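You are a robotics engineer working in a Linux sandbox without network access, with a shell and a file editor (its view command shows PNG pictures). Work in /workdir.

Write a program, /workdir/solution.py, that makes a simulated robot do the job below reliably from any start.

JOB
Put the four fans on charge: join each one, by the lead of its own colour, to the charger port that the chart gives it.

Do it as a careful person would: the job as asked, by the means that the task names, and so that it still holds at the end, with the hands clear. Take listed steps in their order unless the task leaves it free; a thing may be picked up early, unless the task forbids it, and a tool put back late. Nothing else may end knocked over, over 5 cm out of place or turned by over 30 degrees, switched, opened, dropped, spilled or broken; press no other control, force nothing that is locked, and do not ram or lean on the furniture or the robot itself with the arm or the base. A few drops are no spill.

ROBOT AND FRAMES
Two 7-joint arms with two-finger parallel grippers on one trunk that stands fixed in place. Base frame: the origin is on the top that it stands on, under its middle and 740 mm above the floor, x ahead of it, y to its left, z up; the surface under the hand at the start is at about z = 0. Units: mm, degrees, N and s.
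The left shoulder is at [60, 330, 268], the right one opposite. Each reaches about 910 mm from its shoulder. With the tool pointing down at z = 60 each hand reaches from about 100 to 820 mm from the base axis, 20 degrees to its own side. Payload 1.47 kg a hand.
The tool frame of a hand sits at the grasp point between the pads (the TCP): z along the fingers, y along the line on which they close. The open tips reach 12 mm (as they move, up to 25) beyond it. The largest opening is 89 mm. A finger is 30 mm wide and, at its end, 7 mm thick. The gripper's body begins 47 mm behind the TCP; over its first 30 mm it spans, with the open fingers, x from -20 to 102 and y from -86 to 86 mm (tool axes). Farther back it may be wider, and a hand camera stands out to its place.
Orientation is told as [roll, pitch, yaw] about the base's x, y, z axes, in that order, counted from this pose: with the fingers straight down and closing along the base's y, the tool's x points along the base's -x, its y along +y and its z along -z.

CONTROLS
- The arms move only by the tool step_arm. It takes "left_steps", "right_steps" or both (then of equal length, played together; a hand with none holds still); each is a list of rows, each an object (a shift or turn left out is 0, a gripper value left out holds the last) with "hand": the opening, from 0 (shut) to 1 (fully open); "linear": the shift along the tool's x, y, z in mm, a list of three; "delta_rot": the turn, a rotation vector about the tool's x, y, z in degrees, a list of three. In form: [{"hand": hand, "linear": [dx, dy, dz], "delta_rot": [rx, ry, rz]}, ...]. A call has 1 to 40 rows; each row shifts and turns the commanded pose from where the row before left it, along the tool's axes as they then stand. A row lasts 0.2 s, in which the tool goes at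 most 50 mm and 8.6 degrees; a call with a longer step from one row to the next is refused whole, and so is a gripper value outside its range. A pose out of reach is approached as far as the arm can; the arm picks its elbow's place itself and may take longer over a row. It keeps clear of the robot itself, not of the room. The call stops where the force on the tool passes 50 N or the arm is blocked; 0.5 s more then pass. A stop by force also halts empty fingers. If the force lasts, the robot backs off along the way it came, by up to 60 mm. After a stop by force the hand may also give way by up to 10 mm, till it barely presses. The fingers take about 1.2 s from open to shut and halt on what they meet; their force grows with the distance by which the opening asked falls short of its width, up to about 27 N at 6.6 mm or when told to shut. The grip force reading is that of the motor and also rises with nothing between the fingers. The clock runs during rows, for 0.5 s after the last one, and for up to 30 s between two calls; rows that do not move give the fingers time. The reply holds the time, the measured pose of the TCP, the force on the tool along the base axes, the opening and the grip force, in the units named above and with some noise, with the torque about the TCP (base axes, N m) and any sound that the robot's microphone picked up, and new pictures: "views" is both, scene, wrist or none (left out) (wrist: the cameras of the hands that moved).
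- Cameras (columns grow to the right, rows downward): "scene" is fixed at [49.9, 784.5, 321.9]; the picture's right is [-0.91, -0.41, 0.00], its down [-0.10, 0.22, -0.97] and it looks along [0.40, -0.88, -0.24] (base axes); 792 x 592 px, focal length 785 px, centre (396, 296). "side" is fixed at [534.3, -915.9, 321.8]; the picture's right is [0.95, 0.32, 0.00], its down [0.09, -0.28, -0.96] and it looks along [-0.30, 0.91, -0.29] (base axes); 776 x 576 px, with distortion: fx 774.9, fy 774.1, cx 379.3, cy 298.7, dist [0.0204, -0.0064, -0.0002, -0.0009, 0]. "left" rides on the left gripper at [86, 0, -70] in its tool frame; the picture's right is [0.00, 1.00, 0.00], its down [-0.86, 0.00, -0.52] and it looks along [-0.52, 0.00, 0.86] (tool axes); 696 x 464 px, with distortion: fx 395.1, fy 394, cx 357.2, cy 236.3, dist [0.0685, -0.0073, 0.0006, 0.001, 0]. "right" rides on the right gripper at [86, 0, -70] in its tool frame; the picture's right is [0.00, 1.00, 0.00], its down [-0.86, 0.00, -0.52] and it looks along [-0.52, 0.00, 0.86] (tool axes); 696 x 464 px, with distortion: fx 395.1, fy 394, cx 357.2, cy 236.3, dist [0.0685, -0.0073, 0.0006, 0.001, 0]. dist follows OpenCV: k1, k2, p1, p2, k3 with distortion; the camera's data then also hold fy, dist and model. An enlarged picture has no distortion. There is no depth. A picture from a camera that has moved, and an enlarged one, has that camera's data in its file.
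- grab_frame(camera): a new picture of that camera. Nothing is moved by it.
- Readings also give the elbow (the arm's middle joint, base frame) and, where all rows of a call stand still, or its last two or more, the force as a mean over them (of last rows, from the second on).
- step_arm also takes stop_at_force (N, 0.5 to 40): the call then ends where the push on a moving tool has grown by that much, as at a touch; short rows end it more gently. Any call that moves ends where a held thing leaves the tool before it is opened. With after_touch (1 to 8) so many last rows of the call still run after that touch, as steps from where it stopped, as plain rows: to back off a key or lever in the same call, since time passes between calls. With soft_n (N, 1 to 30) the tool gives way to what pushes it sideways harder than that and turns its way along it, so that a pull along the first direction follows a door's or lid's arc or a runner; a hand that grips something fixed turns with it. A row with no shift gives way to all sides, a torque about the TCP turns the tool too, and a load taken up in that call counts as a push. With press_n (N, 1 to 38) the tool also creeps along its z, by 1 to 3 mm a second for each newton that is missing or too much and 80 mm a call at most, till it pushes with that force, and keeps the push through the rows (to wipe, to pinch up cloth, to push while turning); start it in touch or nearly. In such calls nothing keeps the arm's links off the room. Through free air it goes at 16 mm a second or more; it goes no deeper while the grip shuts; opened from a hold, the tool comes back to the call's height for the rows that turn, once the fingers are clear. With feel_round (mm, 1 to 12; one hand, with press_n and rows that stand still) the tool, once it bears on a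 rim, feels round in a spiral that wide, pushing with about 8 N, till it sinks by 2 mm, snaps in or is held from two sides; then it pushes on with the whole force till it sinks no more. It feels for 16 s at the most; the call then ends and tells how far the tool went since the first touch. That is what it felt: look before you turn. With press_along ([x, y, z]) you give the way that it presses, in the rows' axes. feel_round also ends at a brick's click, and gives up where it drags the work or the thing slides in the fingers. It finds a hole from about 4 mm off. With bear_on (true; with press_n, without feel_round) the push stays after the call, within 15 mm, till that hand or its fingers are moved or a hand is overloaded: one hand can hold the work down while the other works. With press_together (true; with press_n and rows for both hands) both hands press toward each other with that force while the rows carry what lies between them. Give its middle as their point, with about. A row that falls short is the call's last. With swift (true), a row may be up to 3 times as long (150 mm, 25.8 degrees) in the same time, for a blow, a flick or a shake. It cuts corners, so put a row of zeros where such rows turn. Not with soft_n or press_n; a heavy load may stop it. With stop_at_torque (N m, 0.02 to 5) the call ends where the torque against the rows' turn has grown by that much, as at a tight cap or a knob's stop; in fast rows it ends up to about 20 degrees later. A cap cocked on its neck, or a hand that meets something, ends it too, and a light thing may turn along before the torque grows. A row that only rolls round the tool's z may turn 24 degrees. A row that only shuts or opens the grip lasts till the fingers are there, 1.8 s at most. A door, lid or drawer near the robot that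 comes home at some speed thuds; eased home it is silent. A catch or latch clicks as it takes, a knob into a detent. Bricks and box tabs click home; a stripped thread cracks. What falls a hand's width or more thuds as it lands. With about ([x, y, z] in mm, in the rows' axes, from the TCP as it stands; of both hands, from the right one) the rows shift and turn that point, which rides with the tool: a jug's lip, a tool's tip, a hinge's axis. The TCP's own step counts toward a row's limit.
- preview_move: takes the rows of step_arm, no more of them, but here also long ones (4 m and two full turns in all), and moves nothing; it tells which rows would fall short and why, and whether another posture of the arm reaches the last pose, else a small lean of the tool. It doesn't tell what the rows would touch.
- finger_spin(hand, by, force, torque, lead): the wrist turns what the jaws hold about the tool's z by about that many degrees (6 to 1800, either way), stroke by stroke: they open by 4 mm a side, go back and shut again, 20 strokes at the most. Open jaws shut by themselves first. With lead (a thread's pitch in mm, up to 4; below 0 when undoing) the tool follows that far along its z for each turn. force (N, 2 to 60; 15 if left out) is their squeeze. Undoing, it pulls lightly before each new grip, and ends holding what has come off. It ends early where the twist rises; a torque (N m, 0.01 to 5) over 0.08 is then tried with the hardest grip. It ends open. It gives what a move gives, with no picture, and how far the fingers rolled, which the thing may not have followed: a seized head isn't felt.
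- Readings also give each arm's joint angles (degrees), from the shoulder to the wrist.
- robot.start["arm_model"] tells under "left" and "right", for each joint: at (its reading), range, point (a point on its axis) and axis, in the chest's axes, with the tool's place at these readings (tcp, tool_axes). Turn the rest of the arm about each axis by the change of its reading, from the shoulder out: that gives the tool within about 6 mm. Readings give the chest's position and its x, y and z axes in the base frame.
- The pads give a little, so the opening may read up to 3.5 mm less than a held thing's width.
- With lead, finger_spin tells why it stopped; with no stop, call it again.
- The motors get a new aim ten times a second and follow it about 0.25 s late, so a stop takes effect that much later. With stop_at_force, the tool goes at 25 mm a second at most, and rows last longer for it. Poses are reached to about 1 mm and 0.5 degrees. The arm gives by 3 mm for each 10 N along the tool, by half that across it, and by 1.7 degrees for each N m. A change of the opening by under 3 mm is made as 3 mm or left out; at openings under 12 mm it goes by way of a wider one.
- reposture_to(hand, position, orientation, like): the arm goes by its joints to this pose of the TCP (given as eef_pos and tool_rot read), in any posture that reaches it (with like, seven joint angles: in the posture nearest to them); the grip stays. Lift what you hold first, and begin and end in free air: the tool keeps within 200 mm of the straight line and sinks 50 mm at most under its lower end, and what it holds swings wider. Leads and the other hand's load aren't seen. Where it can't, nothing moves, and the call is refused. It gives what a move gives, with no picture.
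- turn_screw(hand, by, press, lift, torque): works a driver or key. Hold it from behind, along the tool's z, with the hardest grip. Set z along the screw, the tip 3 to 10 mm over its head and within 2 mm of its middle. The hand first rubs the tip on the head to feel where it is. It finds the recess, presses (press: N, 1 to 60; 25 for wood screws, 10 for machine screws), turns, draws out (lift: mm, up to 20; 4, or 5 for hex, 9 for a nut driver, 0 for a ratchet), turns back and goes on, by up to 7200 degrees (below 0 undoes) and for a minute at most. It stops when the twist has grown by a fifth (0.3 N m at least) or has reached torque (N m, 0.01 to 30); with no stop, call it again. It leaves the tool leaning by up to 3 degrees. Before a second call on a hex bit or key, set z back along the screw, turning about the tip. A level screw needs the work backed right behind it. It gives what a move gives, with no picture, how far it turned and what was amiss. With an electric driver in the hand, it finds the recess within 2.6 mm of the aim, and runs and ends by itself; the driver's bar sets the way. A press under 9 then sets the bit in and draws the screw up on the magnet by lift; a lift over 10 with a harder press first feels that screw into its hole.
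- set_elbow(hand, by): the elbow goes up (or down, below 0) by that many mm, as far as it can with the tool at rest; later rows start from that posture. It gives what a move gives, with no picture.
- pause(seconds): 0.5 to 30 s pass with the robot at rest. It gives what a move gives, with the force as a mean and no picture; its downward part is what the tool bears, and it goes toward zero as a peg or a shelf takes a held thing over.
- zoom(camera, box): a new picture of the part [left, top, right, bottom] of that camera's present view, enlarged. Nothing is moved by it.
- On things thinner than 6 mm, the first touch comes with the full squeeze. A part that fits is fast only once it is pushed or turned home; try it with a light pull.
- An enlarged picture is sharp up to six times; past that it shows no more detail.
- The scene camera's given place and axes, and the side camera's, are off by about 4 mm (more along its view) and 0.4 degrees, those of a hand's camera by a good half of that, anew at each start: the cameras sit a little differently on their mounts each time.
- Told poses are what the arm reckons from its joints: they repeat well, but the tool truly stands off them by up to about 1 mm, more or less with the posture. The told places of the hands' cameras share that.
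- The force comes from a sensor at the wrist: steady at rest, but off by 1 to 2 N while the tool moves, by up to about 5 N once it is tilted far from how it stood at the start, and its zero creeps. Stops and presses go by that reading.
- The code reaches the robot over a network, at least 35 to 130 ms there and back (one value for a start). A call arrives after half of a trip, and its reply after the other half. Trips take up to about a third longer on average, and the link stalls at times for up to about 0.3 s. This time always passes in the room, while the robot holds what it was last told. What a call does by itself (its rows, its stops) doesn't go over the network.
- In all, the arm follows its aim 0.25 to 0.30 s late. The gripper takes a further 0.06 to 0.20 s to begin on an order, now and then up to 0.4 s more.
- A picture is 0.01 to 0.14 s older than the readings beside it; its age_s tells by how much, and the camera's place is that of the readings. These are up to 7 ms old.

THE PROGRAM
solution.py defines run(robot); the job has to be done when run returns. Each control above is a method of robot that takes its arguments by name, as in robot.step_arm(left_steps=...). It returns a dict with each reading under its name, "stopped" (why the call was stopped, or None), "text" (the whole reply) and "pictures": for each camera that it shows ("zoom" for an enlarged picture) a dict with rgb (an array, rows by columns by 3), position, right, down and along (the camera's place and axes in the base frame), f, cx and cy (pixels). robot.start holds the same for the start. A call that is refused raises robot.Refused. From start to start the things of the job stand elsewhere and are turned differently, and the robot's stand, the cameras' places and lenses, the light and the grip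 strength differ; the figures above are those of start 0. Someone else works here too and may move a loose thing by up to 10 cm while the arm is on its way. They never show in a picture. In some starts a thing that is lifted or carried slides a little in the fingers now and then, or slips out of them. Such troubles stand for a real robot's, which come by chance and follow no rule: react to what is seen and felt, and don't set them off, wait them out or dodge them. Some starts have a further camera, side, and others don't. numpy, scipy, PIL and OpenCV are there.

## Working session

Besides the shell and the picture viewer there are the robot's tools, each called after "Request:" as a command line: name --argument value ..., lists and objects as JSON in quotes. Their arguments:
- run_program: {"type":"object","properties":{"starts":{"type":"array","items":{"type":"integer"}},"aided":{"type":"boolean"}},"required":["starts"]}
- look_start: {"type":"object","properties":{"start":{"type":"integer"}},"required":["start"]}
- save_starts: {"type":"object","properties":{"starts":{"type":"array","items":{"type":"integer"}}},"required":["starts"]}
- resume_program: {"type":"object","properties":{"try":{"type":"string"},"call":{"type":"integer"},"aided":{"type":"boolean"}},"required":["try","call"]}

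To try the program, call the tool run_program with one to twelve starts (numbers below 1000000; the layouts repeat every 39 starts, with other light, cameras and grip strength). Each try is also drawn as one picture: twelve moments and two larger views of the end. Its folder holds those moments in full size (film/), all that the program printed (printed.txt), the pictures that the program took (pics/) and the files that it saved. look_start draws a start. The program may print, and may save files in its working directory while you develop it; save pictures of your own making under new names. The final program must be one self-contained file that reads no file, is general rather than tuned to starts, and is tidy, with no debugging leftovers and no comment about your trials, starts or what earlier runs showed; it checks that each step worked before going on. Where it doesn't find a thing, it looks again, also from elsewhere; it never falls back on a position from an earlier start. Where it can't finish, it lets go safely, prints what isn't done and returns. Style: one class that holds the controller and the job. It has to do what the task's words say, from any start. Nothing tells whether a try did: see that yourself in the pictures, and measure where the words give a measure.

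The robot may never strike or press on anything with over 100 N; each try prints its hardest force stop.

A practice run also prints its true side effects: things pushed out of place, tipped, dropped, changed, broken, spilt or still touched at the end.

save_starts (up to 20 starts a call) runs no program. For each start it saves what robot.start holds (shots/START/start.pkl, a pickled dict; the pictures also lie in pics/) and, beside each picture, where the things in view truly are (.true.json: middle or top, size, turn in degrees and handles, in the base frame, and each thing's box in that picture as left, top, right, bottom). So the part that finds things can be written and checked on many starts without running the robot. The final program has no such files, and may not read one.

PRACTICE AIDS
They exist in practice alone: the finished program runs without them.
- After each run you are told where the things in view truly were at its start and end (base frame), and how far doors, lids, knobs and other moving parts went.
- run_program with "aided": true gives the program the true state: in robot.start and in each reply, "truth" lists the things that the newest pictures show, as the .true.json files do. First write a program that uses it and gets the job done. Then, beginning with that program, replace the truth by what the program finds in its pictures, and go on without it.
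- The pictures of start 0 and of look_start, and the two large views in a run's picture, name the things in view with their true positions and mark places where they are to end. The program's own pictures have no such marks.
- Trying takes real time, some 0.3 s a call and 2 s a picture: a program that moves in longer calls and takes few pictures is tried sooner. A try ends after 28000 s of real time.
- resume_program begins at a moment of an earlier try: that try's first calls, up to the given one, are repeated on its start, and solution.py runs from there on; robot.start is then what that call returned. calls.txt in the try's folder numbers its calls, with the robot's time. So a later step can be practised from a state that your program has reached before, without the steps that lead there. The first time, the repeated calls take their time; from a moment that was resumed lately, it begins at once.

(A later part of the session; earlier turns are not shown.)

View /workdir/v/o.png

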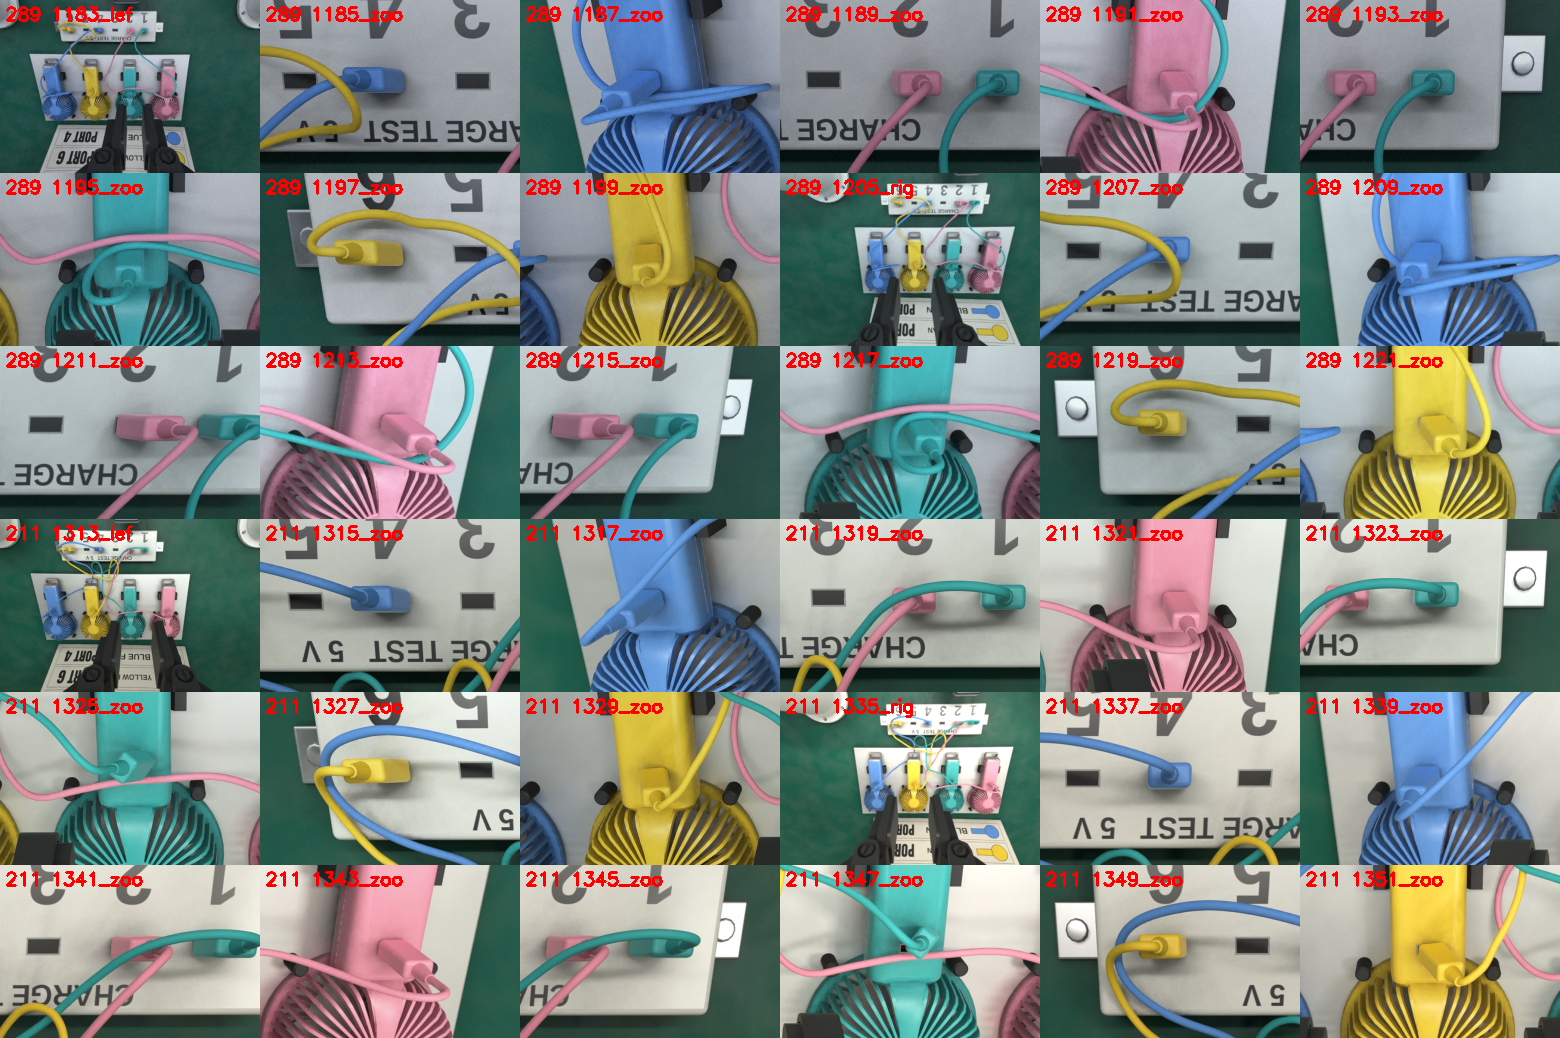

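```bash
cd /workdir; ls; wc -l src/*.py; cat src/a_head.py
```

```text
a_.py
build.sh
cal1.py
cal2.py
cl.py
dv.py
e1.py
e2.py
e3.py
e4.py
ed.sh
ed_.py
exp.sh
exp1.py
exp2.py
exp3.py
exp4.py
exp5.py
exp6.py
fake.py
fx.py
keep.pkl
kin.py
kl.sh
lg.sh
lib.py
lv.py
m1.py
m10.py
m11.py
m12.py
m13.py
m14.py
m15.py
m16.py
m17.py
m18.py
m19.py
m2.py
m20.py
m21.py
m22.py
m23.py
m24.py
m25.py
m26.py
m27.py
m28.py
m29.py
m3.py
m30.py
m31.py
m4.py
m40.py
m41.py
m42.py
m43.py
m44.py
m45.py
m5.py
m50.py
m51.py
m52.py
m53.py
m54.py
m55.py
m56.py
m57.py
m58.py
m6.py
m7.py
m8.py
m9.py
ms.py
old_sol.py
p1.py
p10.py
p2.py
p3.py
p4.py
p5.py
p6.py
p7.py
p8.py
p9.py
pics
pk.py
ps.py
rp.py
runs
sd.py
sh.py
sheet.py
shots
sm.py
solution.py
src
src_v1
src_v2
src_v3
src_v4
src_v5
src_v6
src_v7
start0
t1.py
t2.py
t3.py
t_base.py
t_via.py
t_via2.py
t_via3.py
t_via4.py
t_via5.py
tights.pkl
tl.py
v
   235 src/a_head.py
   394 src/b2_things.py
   174 src/b_see.py
   451 src/c_move.py
   734 src/d_job.py
  1988 total
"""Puts four hand fans on charge, each by the lead of its colour, at the port that the chart names.

The hand cameras find the fans, the charger, the chart and the plugs. A plug is pinched by its
sides with the hand aslant, turned nose down, measured in the fingers against its socket and
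pushed home until it snaps. Lengths are in mm, forces in N; angles are in radians unless named
otherwise.
"""
from contextlib import suppress
from itertools import compress, islice, product
from types import SimpleNamespace as Record

import cv2
import numpy as np
from scipy.ndimage import gaussian_filter1d
from scipy.optimize import least_squares
from scipy.sparse.csgraph import dijkstra
from scipy.spatial import ConvexHull, cKDTree
from scipy.spatial.transform import Rotation

HANDS = ("left", "right")
SIDE = {"left": 1, "right": -1}
UP = np.array([0.0, 0.0, 1.0])
FINGERS_DOWN = np.diag([-1.0, 1.0, -1.0])

# For each colour: its range of hue (degrees), its least saturation, and the weights of red, green
# and blue that make it stand out from the bench and from grey things.
COLOURS = {"pink": Record(hue=(310, 365), saturation=0.17, weights=(1.0, -1.0, 0.0)),
           "teal": Record(hue=(176, 192), saturation=0.33, weights=(-1.0, 0.0, 1.0)),
           "yellow": Record(hue=(34, 68), saturation=0.33, weights=(0.5, 0.5, -1.0)),
           "blue": Record(hue=(207, 235), saturation=0.28, weights=(0.0, -1.0, 1.0))}

# A plug's frame lies in the middle of its body's front face: x towards the nose, and z upwards as
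# it lay on the bench, flat or on its side. "slot" is the breadth and length of its socket.
PLUGS = {"large": Record(width=17.0, nose=9.0, slot=(5.6, 13.3)),
         "small": Record(width=13.0, nose=6.5, slot=(5.0, 10.9))}
BODY_LENGTH, BODY_THICKNESS, BODY_ROUNDING, BOOT_LENGTH, CORD_THICKNESS = 28.0, 9.0, 2.0, 10.0, 3.5
ABOUT_FACE = Record(place=np.array([-BODY_LENGTH, 0, 0]), axes=np.diag([-1.0, -1.0, 1.0]))
PORT_COUNT, PORT_PITCH, CHARGER_TOP = 6, 36.0, 30.0
CHARGER_HALF, PORT_OFFSET = (36.0, 120.0), 10.0
FAN_TOP, FAN_HEAD_OFFSET, FAN_HEAD_RADIUS, HANDLE_LENGTH, HANDLE_HALF_WIDTH = 42.2, 56.0, 46.0, 65.0, 17.5
# The chart leans back; its rows are counted up from its foot, their icons left of its middle.
CHART_LEAN, CHART_HALF_WIDTH, CHART_LENGTH = np.radians(31.0), 211.0, 310.0
CHART_ROWS, ICON_OFFSET, DIGIT_HEIGHT = (51.5, 110.5, 170.0, 229.0), 166.0, 34.0
DIGITS = {1: "...### ###### ###### ..#### ..#### ..#### ..#### ..#### ..#### ..####",
          2: ".####. ###### ##..## ##..## ...### ..###. ..##.. .##... ###### ######",
          3: ".####. ###### ##..## ....## ..###. ..#### ....## ##..## ###### .####.",
          4: "..###. ..###. .####. .####. .#.##. ##.##. ###### ###### ...##. ...##.",
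          5: "###### ###### ##.... #####. ###### ....## ....## ##..## ###### .####.",
          6: ".####. ###### ##..## ##.... #####. ###### ##..## ##..## ###### .####."}

PATCH_STEP = 0.15
GLARE_TINT = 0.2

FULL_OPENING = 88.8
FINGER_HALF_WIDTH, FINGER_TIP, PAD_GIVE = 15.0, 25.0, 3.2
# The edges of the open finger at +y that its hand's camera sees against the background.
FINGER_EDGES = np.array([[(-14.1, 44.64, -10), (-14.1, 44.64, 8)], [(-11, 44.64, 11.02), (12, 44.64, 11.02)],
                         [(15, 47.5, 11.31), (15, 51.5, 11.31)], [(15, 52.57, 10), (15, 52.57, -1)],
                         [(12, 55.67, -8), (12, 55.67, -22)]])
# How far the fingers slant down to a lying plug, and how high the hand hovers over its work.
SEATING_TILTS, CARRYING_TILTS = np.radians([27.0, 32.0, 38.0, 45.0]), np.radians([60.0, 90.0, 35.0, 20.0])
TOPPLING_ROLL = np.radians(35.0)
PICK_HOVER, SOCKET_HOVER, NOSE_HOVER = 70.0, 110.0, 6.0
# How far behind a plug's front face the fingers stay, and how far back they may bear at the most.
FRONT_LEFT_FREE, REARMOST_GRIP = 3.5, 23.0
# How far a plug may be taken from the socket of its other end, with its lead still slack.
SLACK_REACH = 330.0
# How far a lead arches up and out from the socket that it is plugged into.
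ARCH_HEIGHT, ARCH_RADIUS = 100.0, 55.0
# The robot keeps a hand this far from the axis of its arm's column, and by a margin more from the other's.
COLUMN_KEEP_OUT, OTHER_ARM_MARGIN = 84.0, 20.0
# Where a slot is felt for: aside, and along the direction that the camera measures worst.
PROBES = np.array([(0, 0), (0, 1.2), (0, -1.2), (0, 2.4), (0, -2.4), (1.1, 0.6), (-1.1, -0.6),
                   (1.1, -0.6), (-1.1, 0.6), (0, 3.6), (0, -3.6)])
PROBING_FORCE, SEATING_FORCE = 7.0, 21.0
MOST_ATTEMPTS, MOST_SWEEPS = 16, 3
# The costs of a plan up to which it counts as easy, and from which on it is hardly to be carried out.
EASY_COST, HARD_COST = 2.2, 9.0
EASY_POSTURE = np.radians([60.0, 0.0, -40.0, 125.0, 0.0, 80.0])
NO_POSTURES = np.empty((0, 7)), np.empty(0)


# ---------------------------------------------------------------------------------------------
# Geometry

def unit(vector):
    vector = np.asarray(vector, float)
    return vector / np.linalg.norm(vector, axis=-1, keepdims=True)


def level(angle):
    """The level unit vector at this angle from the base's x."""
    return np.array([np.cos(angle), np.sin(angle), 0.0])


def frame(x, z):
    """The axes (as columns) with this x and with z as near as can be to the given one."""
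    x = unit(x)
    y = unit(np.cross(z, x))
    return np.stack([x, y, np.cross(x, y)], 1)


def upright(heading):
    return frame(level(heading), UP)


def heading_of(vector):
    return np.arctan2(vector[1], vector[0])


def turn(vector):
    return Rotation.from_rotvec(vector).as_matrix()


def turn_between(first, second):
    """The rotation vector, in the first frame's axes, that takes it to the second."""
    return Rotation.from_matrix(first.T @ second).as_rotvec()


def compose(outer, inner):
    """The pose inner, given in the frame of the pose outer, in the frame that outer is given in."""
    return changed(inner, place=outer.place + outer.axes @ inner.place, axes=outer.axes @ inner.axes)


def inverted(pose):
    return Record(place=-pose.place @ pose.axes, axes=pose.axes.T)


def changed(record, **fields):
    return Record(**{**vars(record), **fields})


def prism(middle, half, axes=None, rounding=0.0):
    """An obstacle: a box whose outline in x and y is grown by the rounding."""
    return np.concatenate([middle, half, [rounding], (np.eye(3) if axes is None else axes).ravel()])


def distance_to(prisms, points):
    """The signed distance from each point to the nearest prism."""
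    nearest = np.full(points.shape[:-1], np.inf)
    for solid in prisms:
        gap = np.abs((points - solid[:3]) @ solid[7:].reshape(3, 3)) - solid[3:6]
        flat = (np.hypot(np.maximum(gap[..., 0], 0), np.maximum(gap[..., 1], 0))
                + np.minimum(np.maximum(gap[..., 0], gap[..., 1]), 0) - solid[6])
        nearest = np.minimum(nearest, np.hypot(np.maximum(flat, 0), np.maximum(gap[..., 2], 0))
                             + np.minimum(np.maximum(flat, gap[..., 2]), 0))
    return nearest


# ---------------------------------------------------------------------------------------------
# The arm

def arm_chain(model, chest, chest_axes):
    """The joints of one arm in the base frame."""
    axes = unit(np.array(model["axis"]) @ chest_axes)
    cross = np.array([np.cross(np.eye(3), axis) for axis in axes])
    tool = np.array(model["tool_axes"]) @ chest_axes
    low, high = np.radians(model["range"]).T
    return Record(zero=np.radians(model["at"]), low=low, high=high, axes=axes, cross=cross,
                  points=np.array(model["point"]) @ chest_axes + chest,
                  tcp=np.array(model["tcp"]) @ chest_axes + chest, tool=frame(tool[0], tool[2]))


def forward(chain, joints):
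    """The TCP, the tool's axes, the joints' places and their axes, for any number of postures."""
    change = joints - chain.zero
    spin = np.broadcast_to(np.eye(3), joints.shape[:-1] + (3, 3))
    shift = np.zeros(joints.shape[:-1] + (3,))
    points, axes = [], []
    for i, cross in enumerate(chain.cross):
        points.append(spin @ chain.points[i] + shift)
        axes.append(spin @ chain.axes[i])
        angle = change[..., i, None, None]
        spin = spin @ (np.eye(3) + np.sin(angle) * cross + (1 - np.cos(angle)) * (cross @ cross))
        shift = points[-1] - spin @ chain.points[i]
    return spin @ chain.tcp + shift, spin @ chain.tool, np.stack(points, -2), np.stack(axes, -2)


def inverse(chain, joints, position, tool=None, rounds=25):
    """Moves each posture to the pose (to the position alone without tool); tells which arrived.

    The last joint is left free to pass its range.
    """
    for remaining in range(rounds, -1, -1):
        tcp, now, points, axes = forward(chain, joints)
        error = (position - tcp) / 300
        jacobian = np.cross(axes, tcp[:, None] - points) / 300
        if tool is not None:
            twist = Rotation.from_matrix(tool @ now.swapaxes(1, 2)).as_rotvec()
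            error, jacobian = np.hstack([error, twist]), np.concatenate([jacobian, axes], 2)
        arrived = np.linalg.norm(error, axis=1) < 1e-3
        if arrived.all() or not remaining:
            return joints, arrived
        damped = jacobian.swapaxes(1, 2) @ jacobian + 1e-3 * np.eye(error.shape[1])
        step = (jacobian @ np.linalg.solve(damped, error[..., None]))[..., 0]
        joints = joints + step * np.minimum(1, 0.5 / (np.abs(step).max(1, keepdims=True) + 1e-9))
        joints[:, :6] = np.clip(joints[:, :6], chain.low[:6], chain.high[:6])


def joint_margin(chain, joints):
    return np.minimum(joints - chain.low, chain.high - joints).min(-1)


def hand_spheres(opening):
    """Spheres (x, y, z, radius in the tool's frame) that cover the hand, with a margin."""
    half = opening / 2
    paired = [(x, half + 3.5, z, 3.5) for x in (-11.5, 0, 11.5) for z in (21.5, 8, -6)]
    paired += [(0, half + 7, 11, 7), (0, half + 8, -4, 9), (0, half + 17, -22, 14),
               (0, half / 2 + 35, -40, 14), (6, 24, -62, 30), (4, 22, -95, 35), (1, 14, -130, 41),
               (-43, 9, -89, 19), (-43, 9, -109, 19)]
    single = [(93, 0, -81, 22), (72, 0, -97, 11), (52, 0, -110, 11),
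              (0, 0, -170, 48), (0, 0, -210, 52), (0, 0, -250, 56)]
    return np.array(paired + [(x, -y, z, r) for x, y, z, r in paired] + single, float)


def arm_spheres(points):
    """The middles and radii of spheres that cover the forearm and the elbow."""
    elbow, wrist = points[..., 3, None, :], points[..., 5, None, :]
    share = np.array([0.0, 0.25, 0.5, 0.75, 1.0])[:, None]
    return wrist + share * (elbow - wrist), np.array([72.0, 68.0, 62.0, 75.0, 100.0])


def robot_solids(chains):
    """The robot's fixed parts: the mast between the arms and their columns."""
    lean = np.radians(15.0)
    pole = np.array([-np.sin(lean), 0, np.cos(lean)])
    solids = [prism([0, 0, 21], [0, 0, 21], rounding=56), prism([0, 0, 65], [0, 0, 25], rounding=48),
              prism([-18, 0, 99], [96, 30, 12]),
              prism(np.array([-3, 0, 110]) + 400 * pole, [0, 0, 400], frame(np.cross([0, 1, 0], pole), pole), 24)]
    for chain in chains:
        x, y, z = chain.points[0]
        solids += [prism([x, y, 6], [0, 0, 6], rounding=64), prism([x - 65, y, 35], [30, 25, 25]),
                   prism([x, y, z / 2], [0, 0, z / 2], rounding=48),
                   prism([x, y, z - 5], [0, 0, 55], rounding=62)]
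    return solids
```

```bash
cd /workdir; cat src/b_see.py
```

```text
# ---------------------------------------------------------------------------------------------
# Pictures

def as_view(picture):
    """A picture with its camera, as the robot tells it."""
    axes = frame(picture["right"], picture["along"])
    return Record(rgb=picture["rgb"].astype(np.float32) / 255, axes=axes,
                  place=np.array(picture["position"], float),
                  focal=np.array([picture["f"], picture.get("fy", picture["f"])]),
                  centre=np.array([picture["cx"], picture["cy"]]),
                  dist=np.array(picture.get("dist", np.zeros(5)), float))


def project(view, points):
    local = (points - view.place) @ view.axes
    depth = np.maximum(local[..., 2], 1.0)
    x, y = np.clip(local[..., 0] / depth, -1.8, 1.8), np.clip(local[..., 1] / depth, -1.8, 1.8)
    k1, k2, p1, p2, k3 = view.dist
    square = x * x + y * y
    gain = 1 + square * (k1 + square * (k2 + square * k3))
    bent = np.stack([x * gain + 2 * p1 * x * y + p2 * (square + 2 * x * x),
                     y * gain + p1 * (square + 2 * y * y) + 2 * p2 * x * y], -1)
    return bent * view.focal + view.centre


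def in_picture(view, pixels, border=0.0):
    size = np.array(view.rgb.shape[1::-1]) - 1
    return ((pixels >= border) & (pixels <= size - border)).all(-1)


def pixel_size(view, point):
    """How many mm a pixel covers at the point."""
    return max((point - view.place) @ view.axes[:, 2], 1.0) / view.focal[0]


def sample(image, pixels):
    """The image's values at a grid of pixels; zero outside."""
    pixels = pixels.astype(np.float32)
    return cv2.remap(image, pixels[..., 0], pixels[..., 1], cv2.INTER_LINEAR)


def grid(half, step):
    """The x of a grid's columns and the y of its rows, each as a grid."""
    return np.meshgrid(*(np.arange(-round(h / step), round(h / step) + 1) * step for h in half))


def rectify(view, middle, axes, half, step):
    """The view laid flat on a plane, and its points: columns run along the axes' x, rows along y."""
    xs, ys = grid(half, step)
    points = middle + xs[..., None] * axes[:, 0] + ys[..., None] * axes[:, 1]
    blur = max(0.5 * step / pixel_size(view, middle), 0.6)
    return sample(cv2.GaussianBlur(view.rgb, (0, 0), blur), project(view, points)), points


def at_height(view, point, height):
    """Where the line of sight through the point has this height."""
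    return view.place + (point - view.place) * (height - view.place[2]) / (point[..., 2:] - view.place[2])


def white_balance(images):
    """The gains that make the bright, nearly grey parts of the images grey."""
    pixels = np.concatenate([image.reshape(-1, 3) for image in images])
    top = pixels.max(1)
    grey = pixels[(top > 0.4) & (top < 0.97) & (pixels.min(1) > 0.8 * top)]
    return np.median(grey[:, 1:2] / grey, axis=0) if len(grey) > 500 else np.ones(3, np.float32)


def tint(rgb, colour):
    """How far each pixel leans to the colour; it is linear, so blurred edges keep their place."""
    return rgb @ np.float32(COLOURS[colour].weights)


def colour_mask(rgb, colour):
    """Where the colour is, also in glare, which pales pink and turns blue towards cyan."""
    hue, saturation, value = cv2.split(cv2.cvtColor(rgb, cv2.COLOR_RGB2HSV))
    red, green, blue = cv2.split(rgb)
    low, high = COLOURS[colour].hue
    mask = ((hue - low) % 360 < high - low) & (saturation > COLOURS[colour].saturation) & (value > 0.15)
    if colour == "pink":
        mask |= (green > 0.75) & (np.minimum(red, blue) > 1.045 * green)
    if colour == "blue":
        mask |= (value > 0.85) & (blue > 1.04 * green) & (red > 0.5 * green) & (red < 0.82 * green)
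    return mask


def white_mask(rgb):
    top = rgb.max(-1)
    grey = (rgb.min(-1) > 0.8 * top) & (top > 0.25)
    return grey & (top > 0.6 * np.percentile(top[grey], 90)) if grey.any() else grey


def disc(radius):
    size = 2 * int(round(radius)) + 1
    return cv2.getStructuringElement(cv2.MORPH_ELLIPSE, (size, size))


def match_shape(mask, points, covers, reach, margin, headings):
    """The best place and heading of a flat shape on a rectified mask, and a score of at most 1.

    covers(x, y) tells the shape's footprint, which lies within the reach; around it, a band as
    wide as the margin has to be bare.
    """
    step = np.linalg.norm(points[0, 1] - points[0, 0])
    xs, ys = grid((reach + margin,) * 2, step)
    best = Record(score=-np.inf)
    for heading in headings:
        cos, sin = np.cos(heading), np.sin(heading)
        inside = covers(xs * cos + ys * sin, ys * cos - xs * sin)
        band = cv2.dilate(inside.astype(np.uint8), disc(margin / step)).astype(bool) & ~inside
        weights = (inside / inside.sum() - band / band.sum()).astype(np.float32)
        scores = cv2.filter2D(mask.astype(np.float32), -1, weights, borderType=cv2.BORDER_CONSTANT)
        at = np.unravel_index(scores.argmax(), scores.shape)
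        if scores[at] > best.score:
            best = Record(score=float(scores[at]), place=points[at], heading=heading)
    return best


def edge_offsets(signal, pixels, normals, reach):
    """How far along its normal from each pixel the signal falls most steeply, and how steeply."""
    steps = np.arange(-np.ceil(reach) - 2, np.ceil(reach) + 2.1, 0.5)
    profiles = sample(signal, pixels[:, None] + steps[:, None] * normals[:, None])
    fall = -gaussian_filter1d(profiles, 2.0, axis=1, order=1, mode="nearest")
    at = fall[:, 4:-4].argmax(1) + 4
    before, peak, after = (fall[np.arange(len(at)), at + i] for i in (-1, 0, 1))
    bend = np.minimum(before - 2 * peak + after, -1e-9)
    return steps[at] + 0.5 * np.clip(0.5 * (before - after) / bend, -0.5, 0.5), peak


def fit_outline(views, signal_of, outline, place, axes, spread, reaches):
    """Moves a rigid model until its outline lies where the pictures' signal falls; tells its new pose.

    outline(eye) gives points of the outline as seen from the eye, each with a second point just
    beside it that has the model to its right; all in the model's frame. spread is how far the
    model may be off (three shifts, three turns) and the reaches (mm) narrow the search in turn.
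    "support" is the share of the outline that has found an edge.
    """
    def pixels_of(view, local, change):
        return project(view, place + (change[:3] + local @ turn(change[3:]).T) @ axes.T)

    def misfit_in(view, signal, start, reach):
        local, beside = outline(((view.place - place) @ axes - start[:3]) @ turn(start[3:]))
        size = pixel_size(view, place + local.mean(0) @ axes.T)
        pixels = pixels_of(view, local, start)
        normals = unit(pixels_of(view, beside, start) - pixels) @ [[0, -1], [1, 0]]
        offsets, strength = edge_offsets(signal, pixels, normals, max(reach / size, 1.5))
        seen = in_picture(view, pixels, 3) & (strength > max(0.2 * np.percentile(strength, 75), 0.002))
        targets, slack = pixels + offsets[:, None] * normals, max(reach / size / 4, 0.4)

        def misfit(change):
            misses = ((pixels_of(view, local, change) - targets) * normals).sum(1) / slack
            return np.where(seen, np.sign(misses) * np.sqrt(np.log1p(misses ** 2)), 2.0)
        return misfit

    signals = [cv2.GaussianBlur(signal_of(view.rgb), (0, 0), 0.7) for view in views]
    spread, change = np.array(spread, float), np.zeros(6)
    for reach in reaches:
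        misfits = [misfit_in(view, signal, change, reach) for view, signal in zip(views, signals)]
        solved = least_squares(lambda scaled: np.concatenate([misfit(scaled * spread) for misfit in misfits] + [scaled]),
                               change / spread, method="lm")
        change = solved.x * spread
    support = (np.abs(solved.fun[:-6]) < 1.2).mean()
    return Record(place=place + axes @ change[:3], axes=axes @ turn(change[3:]), support=support)


def along_segments(starts, ends, spacing):
    """Points along the segments, and for each a point a little farther on."""
    points, beside = [], []
    for start, end in zip(starts, ends):
        count = max(int(np.linalg.norm(end - start) / spacing), 1)
        points.append(start + (np.arange(count)[:, None] + 0.5) / count * (end - start))
        beside.append(points[-1] + 0.2 * unit(end - start))
    return np.vstack(points), np.vstack(beside)
```

```bash
cd /workdir; cat src/b2_things.py
```

```text
# ---------------------------------------------------------------------------------------------
# Finding the things

def fitted_lens(lens):
    """The hand's camera where it truly sits, told by the open fingers in its picture; or None."""
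    edges = (np.concatenate([FINGER_EDGES, FINGER_EDGES[:, ::-1] * [1, -1, 1]]) - lens.place) @ lens.axes
    outline = along_segments(edges[:, 0], edges[:, 1], 1.0)
    fit = fit_outline([lens], lambda rgb: -np.minimum(rgb.max(-1), 0.5), lambda eye: outline, lens.place, lens.axes,
                      [2, 2, 4, 0.0015, 0.0015, 0.002], [7, 3, 1, 0.5])
    back = lens.axes @ fit.axes.T
    if fit.support < 0.55:
        return None
    return changed(lens, place=lens.place + back @ (lens.place - fit.place), axes=back @ lens.axes)


def slot_shade(rgb, socket):
    """What a slot lacks: colour on a fan, light on the charger."""
    return rgb.mean(-1) if socket.kind == "large" else np.maximum(tint(rgb, socket.colour), 0)


def fit_slot(view, slot):
    """The slot's exact pose from its outline, of which a lead may hide a part."""
    corners = np.array([(1, 1, 0), (1, -1, 0), (-1, -1, 0), (-1, 1, 0)]) * np.append(PLUGS[slot.kind].slot, 0) / 2
    outline = along_segments(corners, np.roll(corners, -1, 0), 0.4)
    fit = fit_outline([view], lambda rgb: -slot_shade(rgb, slot), lambda eye: outline, slot.place, slot.axes,
                      [1.5, 1.5, 1e-3, 1e-4, 1e-4, 0.02], [1.8, 1.0, 0.6])
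    return changed(slot, **vars(fit))


def find_slot(view, socket, reach):
    """The socket's slot within the reach of where it is expected, or None."""
    half = np.array(PLUGS[socket.kind].slot) / 2
    step = float(np.clip(pixel_size(view, socket.place) / 2, 0.15, 0.3))
    flat, points = rectify(view, socket.place, socket.axes, half + reach + 3, step)
    shade = slot_shade(flat, socket)
    shade = shade / max(np.percentile(shade, 60), 0.03)

    def mean_over(size, shift=(0, 0)):
        blurred = cv2.blur(shade, tuple(2 * int(length / 2 / step) + 1 for length in size))
        return np.roll(blurred, (int(round(shift[1] / step)), int(round(shift[0] / step))), (0, 1))

    sides = [mean_over((1.5, 2 * half[1] - 2), (sign * (half[0] + 1.3), 0)) for sign in (1, -1)]
    sides += [mean_over((2 * half[0] - 1, 1.5), (0, sign * (half[1] + 1.3))) for sign in (1, -1)]
    contrast = np.sort(sides, 0)[:3].mean(0) - mean_over(2 * half)
    contrast[np.linalg.norm(points - socket.place, axis=-1) > reach] = 0
    fits = []
    while contrast.max() > 0.08 and len(fits) < 4 and not any(fit.support > 0.85 for fit in fits):
        place = points[np.unravel_index(contrast.argmax(), contrast.shape)]
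        fits.append(fit_slot(view, changed(socket, place=place)))
        fits[-1].contrast = contrast.max()  # DEBUG
        contrast[np.linalg.norm(points - place, axis=-1) < 3] = 0
    return max((fit for fit in fits if fit.support > 0.5), key=lambda fit: fit.support, default=None)


def landing_patch(view, socket, margin):
    """The view of where a lead would show if it lay under the plug's body, with a margin; and its points."""
    away = unit((socket.place - view.place) * [1, 1, 0])
    half = np.array([BODY_THICKNESS, PLUGS[socket.kind].width]) / 2 + 1 - 1.5 * np.abs(away @ socket.axes[:, :2])
    return rectify(view, socket.place + 1.5 * away, socket.axes, half + margin, PATCH_STEP)


def leads_on(view, socket):
    """The colours of the leads that lie where the plug has to come down, a fan's own colour aside.

    A lead that looks too thick hangs in the air, nearer to the camera.
    """
    pixels, size = project(view, landing_patch(view, socket, -0.5)[1]), pixel_size(view, socket.place)
    blurred, found = cv2.GaussianBlur(view.rgb, (0, 0), 1.5), set()
    for colour in COLOURS:
        mask = np.uint8(colour_mask(blurred, colour))
        core = cv2.distanceTransform(mask, cv2.DIST_L2, 5) * size > 0.64 * CORD_THICKNESS
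        thin = cv2.distanceTransform(np.uint8(~core), cv2.DIST_L2, 5) * size > CORD_THICKNESS
        if sample(np.float32(mask & thin), pixels).mean() > 0.08:
            found.add(colour)
    return found if socket.kind == "large" else found - {socket.colour}


def own_lead_on(view, socket):
    """Whether the edges of a lead of the fan's own colour show where the plug has to come down."""
    flat, _ = landing_patch(view, socket, 1.3)
    own = cv2.erode(np.uint8(colour_mask(flat, socket.colour)), disc(1.3 / PATCH_STEP), borderValue=0) > 0
    slope = np.hypot(*np.gradient(cv2.GaussianBlur(np.log(flat.mean(-1) + 0.02), (0, 0), 2.0), PATCH_STEP))
    return own.mean() > 0.02 and np.percentile(slope[own], 97) > 0.125


def meeting_point(sights, expected):
    """The point nearest to the lines of sight to a slot, at about the height where it is expected."""
    weights = [(np.eye(3) - np.outer(sight.ray, sight.ray)) * sight.support ** 4 for sight in sights]
    weights.append(0.04 * np.outer(UP, UP))
    places = [sight.place for sight in sights] + [expected]
    return np.linalg.solve(sum(weights), sum(weight @ place for weight, place in zip(weights, places)))


def fan_covers(x, y):
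    """A fan's footprint about its socket."""
    return (((x > -HANDLE_LENGTH) & (x < FAN_HEAD_OFFSET) & (np.abs(y) < HANDLE_HALF_WIDTH))
            | (np.hypot(x - FAN_HEAD_OFFSET, y) < FAN_HEAD_RADIUS))


def seen_middle(view, height):
    """The point of this height in the middle of the view."""
    return at_height(view, view.place + view.axes[:, 2], height)


def find_fan(view, colour):
    """The socket of the fan of this colour, or None."""
    flat, points = rectify(view, seen_middle(view, FAN_TOP), np.eye(3), (360, 360), 3.0)
    reach = FAN_HEAD_OFFSET + FAN_HEAD_RADIUS
    rough = match_shape(colour_mask(flat, colour), points, fan_covers, reach, 15, np.radians(np.arange(0, 360, 10)))
    flat, points = rectify(view, rough.place, np.eye(3), (135, 135), 1.2)
    fan = match_shape(colour_mask(flat, colour), points, fan_covers, reach, 8,
                      rough.heading + np.radians(np.arange(-7, 8)))
    if fan.score < 0.7:
        return None
    socket = Record(kind="small", colour=colour, place=fan.place, axes=upright(fan.heading))
    slot = find_slot(view, socket, 11)
    return slot if slot and slot.support > 0.7 else socket


def find_ports(view):
    """The charger's sockets in the order of their numbers, or None.

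    They are numbered from left to right as seen from the wider side of the row.
    """
    def covers(x, y):
        return (np.abs(x) < CHARGER_HALF[0]) & (np.abs(y) < CHARGER_HALF[1])

    flat, points = rectify(view, seen_middle(view, CHARGER_TOP), np.eye(3), (360, 360), 3.0)
    box = match_shape(white_mask(flat), points, covers, np.hypot(*CHARGER_HALF), 18, np.radians(np.arange(0, 180, 4)))
    along = ((PORT_COUNT - 1) / 2 - np.arange(PORT_COUNT)) * PORT_PITCH
    for heading in (box.heading, box.heading + np.pi):
        axes = upright(heading)
        slots = [find_slot(view, Record(kind="large", place=box.place + axes @ [PORT_OFFSET, y, 0], axes=axes), 11)
                 for y in along]
        places = np.array([slot.place if slot else box.place for slot in slots])
        good = np.array([slot is not None for slot in slots])
        while good.sum() >= PORT_COUNT - 2:
            slope, middle = np.polyfit(along[good], places[good], 1)
            row = middle + along[:, None] * slope
            misses = np.linalg.norm(places - row, axis=1) * good
            if misses.max() < 1.0 and abs(np.linalg.norm(slope) - 1) < 0.03:
                axes = upright(heading_of(slope) - np.pi / 2)
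                return [Record(kind="large", place=place, axes=axes) for place in row]
            good[misses.argmax()] = False
    return None


def chart_axes(heading):
    """The axes of a chart that leans back towards the heading: x to the right, y down its face."""
    up = level(heading) * np.sin(CHART_LEAN) + UP * np.cos(CHART_LEAN)
    right = np.cross(level(heading), UP)
    return np.stack([right, -up, np.cross(up, right)], 1)


def read_digit(ink):
    """The digit that the mask is most like, and how well they agree."""
    def blurred(mask):
        return cv2.GaussianBlur(cv2.resize(np.float32(mask), (18, 30), interpolation=cv2.INTER_AREA), (0, 0), 1.2).ravel()

    likeness = {digit: np.corrcoef(blurred(ink), blurred([[c == "#" for c in row] for row in rows.split()]))[0, 1]
                for digit, rows in DIGITS.items()}
    digit = max(likeness, key=likeness.get)
    return digit, likeness[digit]


def last_glyph(view, middle, axes):
    """The mask of the last large glyph in a row of the chart and its height over the row's middle."""
    step = 0.6
    grey = rectify(view, middle + axes[:, 0] * 125, axes, (78, 26), step)[0].mean(-1)
    ink = grey < (np.percentile(grey, 8) + np.percentile(grey, 80)) / 2
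    _, labels, stats, _ = cv2.connectedComponentsWithStats(ink.astype(np.uint8))
    glyphs = [(left, top, wide, tall, label) for label, (left, top, wide, tall, _) in enumerate(stats)
              if label and abs(tall * step - DIGIT_HEIGHT) < 5 and wide * step > 7 and 0 < top < len(ink) - tall]
    if len(glyphs) < 2 or max(glyphs)[2] * step > 0.8 * DIGIT_HEIGHT or max(glyphs)[0] * step < 95:
        return None
    left, top, wide, tall, label = max(glyphs)
    return labels[top:top + tall, left:left + wide] == label, (len(ink) / 2 - top - tall / 2) * step


def read_chart(view, foot, heading):
    """The chart near this foot and heading: its true ones and each colour's port; or None."""
    def icon_covers(x, y):
        return (np.hypot(x, y) < 20) | ((x > 0) & (x < 63) & (np.abs(y) < 8))

    axes = chart_axes(heading)
    for _ in range(3):
        flat, points = rectify(view, foot - axes[:, 1] * CHART_LENGTH / 2, axes, (380, 260), 1.5)
        icons = {colour: match_shape(colour_mask(flat, colour), points, icon_covers, 65, 6, [0]) for colour in COLOURS}
        rows = dict(zip(sorted(icons, key=lambda colour: icons[colour].place[2]), CHART_ROWS))
        feet = np.array([at_height(view, icons[colour].place, row * np.cos(CHART_LEAN)) + axes[:, 1] * row
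                         for colour, row in rows.items()])
        corner = np.median(feet, 0)
        foot = corner + axes[:, 0] * ICON_OFFSET
    if min(icon.score for icon in icons.values()) < 0.5 or np.abs(feet - corner).max() > 25:
        return None
    middle = corner - axes[:, 1] * np.mean(CHART_ROWS)
    readings = []
    for heading in heading + np.radians(np.arange(-24, 25, 1.5)):
        axes = chart_axes(heading)
        foot = middle + axes @ [ICON_OFFSET, np.mean(CHART_ROWS), 0]
        glyphs = [last_glyph(view, foot - axes[:, 1] * row, axes) for row in rows.values()]
        if None not in glyphs:
            ports, likeness = zip(*(read_digit(ink) for ink, _ in glyphs))
            if min(likeness) > 0.6 and len(set(ports)) == len(ports):
                readings.append(Record(foot=foot, heading=heading, ports=dict(zip(rows, ports)),
                                       misfit=np.abs([rise for _, rise in glyphs]).sum()))
    return min(readings, key=lambda reading: reading.misfit, default=None)


def lying_plug(colour, kind, flat, middle, heading):
    """A plug that lies on the bench with the middle of its body over this point."""
    across, height = (PLUGS[kind].width, BODY_THICKNESS)[::1 if flat else -1]
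    return Record(colour=colour, kind=kind, flat=flat, across=across, height=height, along=0.0, plug=None,
                  place=np.append(middle[:2], height / 2) + level(heading) * BODY_LENGTH / 2, axes=upright(heading))


def body_middle(plug):
    return plug.place - plug.axes[:, 0] * BODY_LENGTH / 2


def fit_plug(views, guess, spread, reaches, pale=False):
    """The plug's pose from the outline of its body, less the part behind its boot.

    A plug that is pale with glare stands out by its brightness alone, and so does its nose.
    """
    half = np.array([BODY_LENGTH, guess.across, guess.height]) / 2 - BODY_ROUNDING
    middle = np.array([-BODY_LENGTH / 2, 0, 0])
    corners = middle + half * (2 * np.array(list(np.ndindex(2, 2, 2))) - 1)
    around = np.array([(0, np.cos(a), np.sin(a)) for a in np.radians(np.arange(0, 360, 15))])

    def outline(eye):
        rims = np.vstack([corner + BODY_ROUNDING * around @ frame(corner - eye, [1, 0.01, 0.02]).T for corner in corners])
        sight = frame(middle - eye, [1, 0.01, 0.02])
        flat = (rims - eye) @ sight
        hull = rims[ConvexHull(flat[:, 1:] / flat[:, :1]).vertices]
        points, beside = along_segments(hull, np.roll(hull, -1, 0), 0.8)
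        clear = (points[:, 0] > BODY_ROUNDING - BODY_LENGTH) | (np.abs(points @ sight[:, 1]) > 4.3)
        if pale:
            clear &= (points[:, 0] < -BODY_ROUNDING) | (np.abs(points @ sight[:, 1]) > guess.across / 2 - 2)
        return points[clear], beside[clear]

    def signal(rgb):
        return rgb.min(-1) if pale else tint(rgb, guess.colour)

    return changed(guess, **vars(fit_outline(views, signal, outline, guess.place, guess.axes, spread, reaches)))


def in_glare(view, plug):
    """Whether the plug is so bright in the view that little of its colour is left."""
    pixels = project(view, plug.place - np.outer(np.arange(6.0, BODY_LENGTH - 5), plug.axes[:, 0]))
    rgb = np.median(sample(view.rgb, pixels[None])[0], 0)
    return rgb.max() > 0.96 * view.rgb.max() and tint(rgb, plug.colour) < GLARE_TINT


def turned_about(thing):
    """The lying thing with its ends exchanged."""
    return changed(thing, **vars(compose(thing, ABOUT_FACE)))


def fit_lying(view, guess):
    """The pose of a plug that lies on the bench, from a guess that is a few mm off at most.

    Its boot has the lead's colour and its nose has not; that tells which way it points.
    """
    def fit(plug):
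        return fit_plug([view], plug, [3, 3, 0.1, 0.005, 0.005, 0.1], [3.5, 1.8, 1.0], in_glare(view, plug))

    def tint_ahead(plug):
        xs, ys = grid((2, 1.5), 0.5)
        points = plug.place + (6 + xs[..., None]) * plug.axes[:, 0] + ys[..., None] * plug.axes[:, 1]
        return tint(sample(view.rgb, project(view, points)), plug.colour).mean()

    plug = fit(guess)
    return fit(turned_about(plug)) if tint_ahead(plug) > tint_ahead(turned_about(plug)) + 0.05 else plug


def fit_askew(views, guess):
    """A plug that its lead may have rolled or propped up, in the pose that the fingers will roll it to."""
    fits = [fit_plug(views, changed(guess, axes=guess.axes @ turn([roll, 0, 0])), [3, 3, 3, 0.3, 0.15, 0.1],
                     [3.5, 1.8, 1.0, 0.6], in_glare(views[0], guess)) for roll in (0.0, -0.6, 0.6)]
    fit = max(fits, key=lambda fit: fit.support + 0.05 * (fit is fits[0]))
    way = fit.axes[:, 0] * [1, 1, abs(fit.axes[2, 0]) > 0.035]
    flat = guess.flat == (abs(fit.axes[2, 2]) > abs(fit.axes[2, 1]))
    plug = changed(lying_plug(guess.colour, guess.kind, flat, fit.place, 0.0), axes=frame(way, UP), support=fit.support)
    middle, resting = body_middle(fit), np.abs(plug.axes[2]) @ [BODY_LENGTH, 0, plug.height] / 2
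    plug.raw = np.degrees(np.arcsin(fit.axes[2, :2])), middle[2] - resting  # DEBUG
    if middle[2] < resting + 2.5:
        middle = at_height(views[0], middle, resting)
    return changed(plug, place=middle + plug.axes[:, 0] * BODY_LENGTH / 2)


def plug_covers(x, y):
    """The footprint of a plug of middling width with its boot, about the middle of its body."""
    behind = -BODY_LENGTH / 2 - x
    return (((np.abs(x) < BODY_LENGTH / 2) & (np.abs(y) < 7.0))
            | ((behind >= 0) & (behind < BOOT_LENGTH + 6) & (np.abs(y) < 3.3 - behind / 10)))


def lead_mask(flat, colour):
    """Where a lead is in a view rectified to mm; glare leaves only the rim of a plug coloured."""
    mask = np.uint8(colour_mask(flat, colour))
    washed_out = cv2.morphologyEx(mask, cv2.MORPH_CLOSE, disc(10)) & (flat.min(-1) > 0.55)
    return cv2.morphologyEx(mask | washed_out, cv2.MORPH_CLOSE, disc(1))


def plug_shapes(view, colour, middle, half):
    """The places and headings of the patches of this colour that are shaped like a plug."""
    flat, points = rectify(view, np.append(middle[:2], BODY_THICKNESS * 0.75), np.eye(3), half, 1.0)
    mask = lead_mask(flat, colour)
    thick = cv2.morphologyEx(mask, cv2.MORPH_OPEN, disc(3))
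    _, labels, stats, centres = cv2.connectedComponentsWithStats(thick)
    for label, (column, row) in enumerate(centres.astype(int)):
        if not label or stats[label, cv2.CC_STAT_AREA] > 1500:
            continue
        near = np.s_[max(row - 60, 0):row + 61, max(column - 60, 0):column + 61]
        left = labels[near] == label
        while left.sum() > 90:
            own = mask[near] & cv2.dilate(left.astype(np.uint8), disc(18))
            shape = match_shape(own, points[near], plug_covers, 30, 4, np.radians(np.arange(0, 360, 8)))
            x, y, _ = np.moveaxis((points[near] - shape.place) @ upright(shape.heading), -1, 0)
            body = (np.abs(x + 4) < 22) & (np.abs(y) < 11)
            if shape.score < 0.35 or not (left & body).any():
                break
            yield shape
            left &= ~body
            mask[near][body] = 0


def find_plugs(view, colour, kinds, middle, half):
    """The plugs of this colour and these kinds on the bench, within the half sizes of the middle.

    On their sides the kinds look alike, and the first of them is assumed.
    """
    found = []
    for shape in plug_shapes(view, colour, middle, half):
        size = pixel_size(view, shape.place)
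        guesses = [(kind, True) for kind in kinds] + [(kinds[0], False)]
        fits = [fit_lying(view, lying_plug(colour, kind, flat, shape.place, shape.heading)) for kind, flat in guesses]
        best = max(fits, key=lambda fit: fit.support + 0.1 * fit.flat)
        best.all = np.array([f.support for f in fits])  # DEBUG
        ends = project(view, best.place - np.outer([0, BODY_LENGTH], best.axes[:, 0]))
        if best.support > 0.55 and in_picture(view, ends, 6 / size).all():
            found.append(best)
    return found


def coloured_points(view, colours):
    """Points of the bench that are hidden from the camera by things of these colours."""
    flat, points = rectify(view, seen_middle(view, CORD_THICKNESS), np.eye(3), (380, 400), 1.5)
    mask = np.any([colour_mask(flat, colour) for colour in colours], 0)
    return points[cv2.medianBlur(mask.astype(np.uint8), 3) > 0]


def lead_points(views, colour, middle, fan):
    """Points in space that have the lead's colour in all the views, the fan of that colour aside."""
    def off_the_fan(view, points):
        x, y, _ = np.moveaxis((at_height(view, points, FAN_TOP - 12) - fan.place) @ fan.axes, -1, 0)
        return ~np.any([fan_covers(x + dx, y + dy) for dx in (-14, 0, 14) for dy in (-14, 0, 14)], 0)

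    masks = []
    for view in views:
        flat, points = rectify(view, np.append(middle[:2], 0), np.eye(3), (330, 330), 1.0)
        masks.append(np.float32(lead_mask(flat, colour) & off_the_fan(view, points)))
    lines = at_height(views[0], points[masks[0] > 0], np.arange(0.0, 130, 1.5)[:, None, None])
    if not lines.size:
        return np.empty((0, 3))
    agreement = np.ones(lines.shape[:2])
    for view, mask in zip(views[1:], masks[1:]):
        agreement *= sample(cv2.GaussianBlur(mask, (0, 0), 1.5), (at_height(view, lines, 0) - points[0, 0])[..., :2])
    best = agreement.argmax(0)
    return lines[best, np.arange(len(best))][agreement.max(0) > 0.2]


def cord_pieces(points, end):
    """Level pieces of a lead, as things to pinch, each with its distance from the end along the lead."""
    _, kept = np.unique(np.floor(points / 2.5), axis=0, return_index=True)
    points = points[kept]
    tree = cKDTree(points)
    along = dijkstra(tree.sparse_distance_matrix(tree, 11.0).tocsr(), indices=tree.query(end)[1])
    along = np.minimum(along, 100 + 2 * np.linalg.norm(points - end, axis=1))
    pieces = []
    for index in np.argsort(along):
        near = np.array(tree.query_ball_point(points[index], 15.0))
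        middle = points[near].mean(0)
        if len(near) < 10 or any(np.linalg.norm(middle - body_middle(piece)) < 14 for piece in pieces):
            continue
        _, spread, (way, _, _) = np.linalg.svd(points[near] - middle, full_matrices=False)
        if spread[0] > 1.5 * spread[1] and abs(way[2]) < 0.5:
            heading = heading_of(way * -np.sign((points[near] - middle) @ way @ (along[near] - along[index]) + 1e-9))
            pieces.append(Record(place=middle + level(heading) * BODY_LENGTH / 2, axes=upright(heading),
                                 flat=True, across=CORD_THICKNESS, height=CORD_THICKNESS, along=along[index], plug=None))
    return pieces
```

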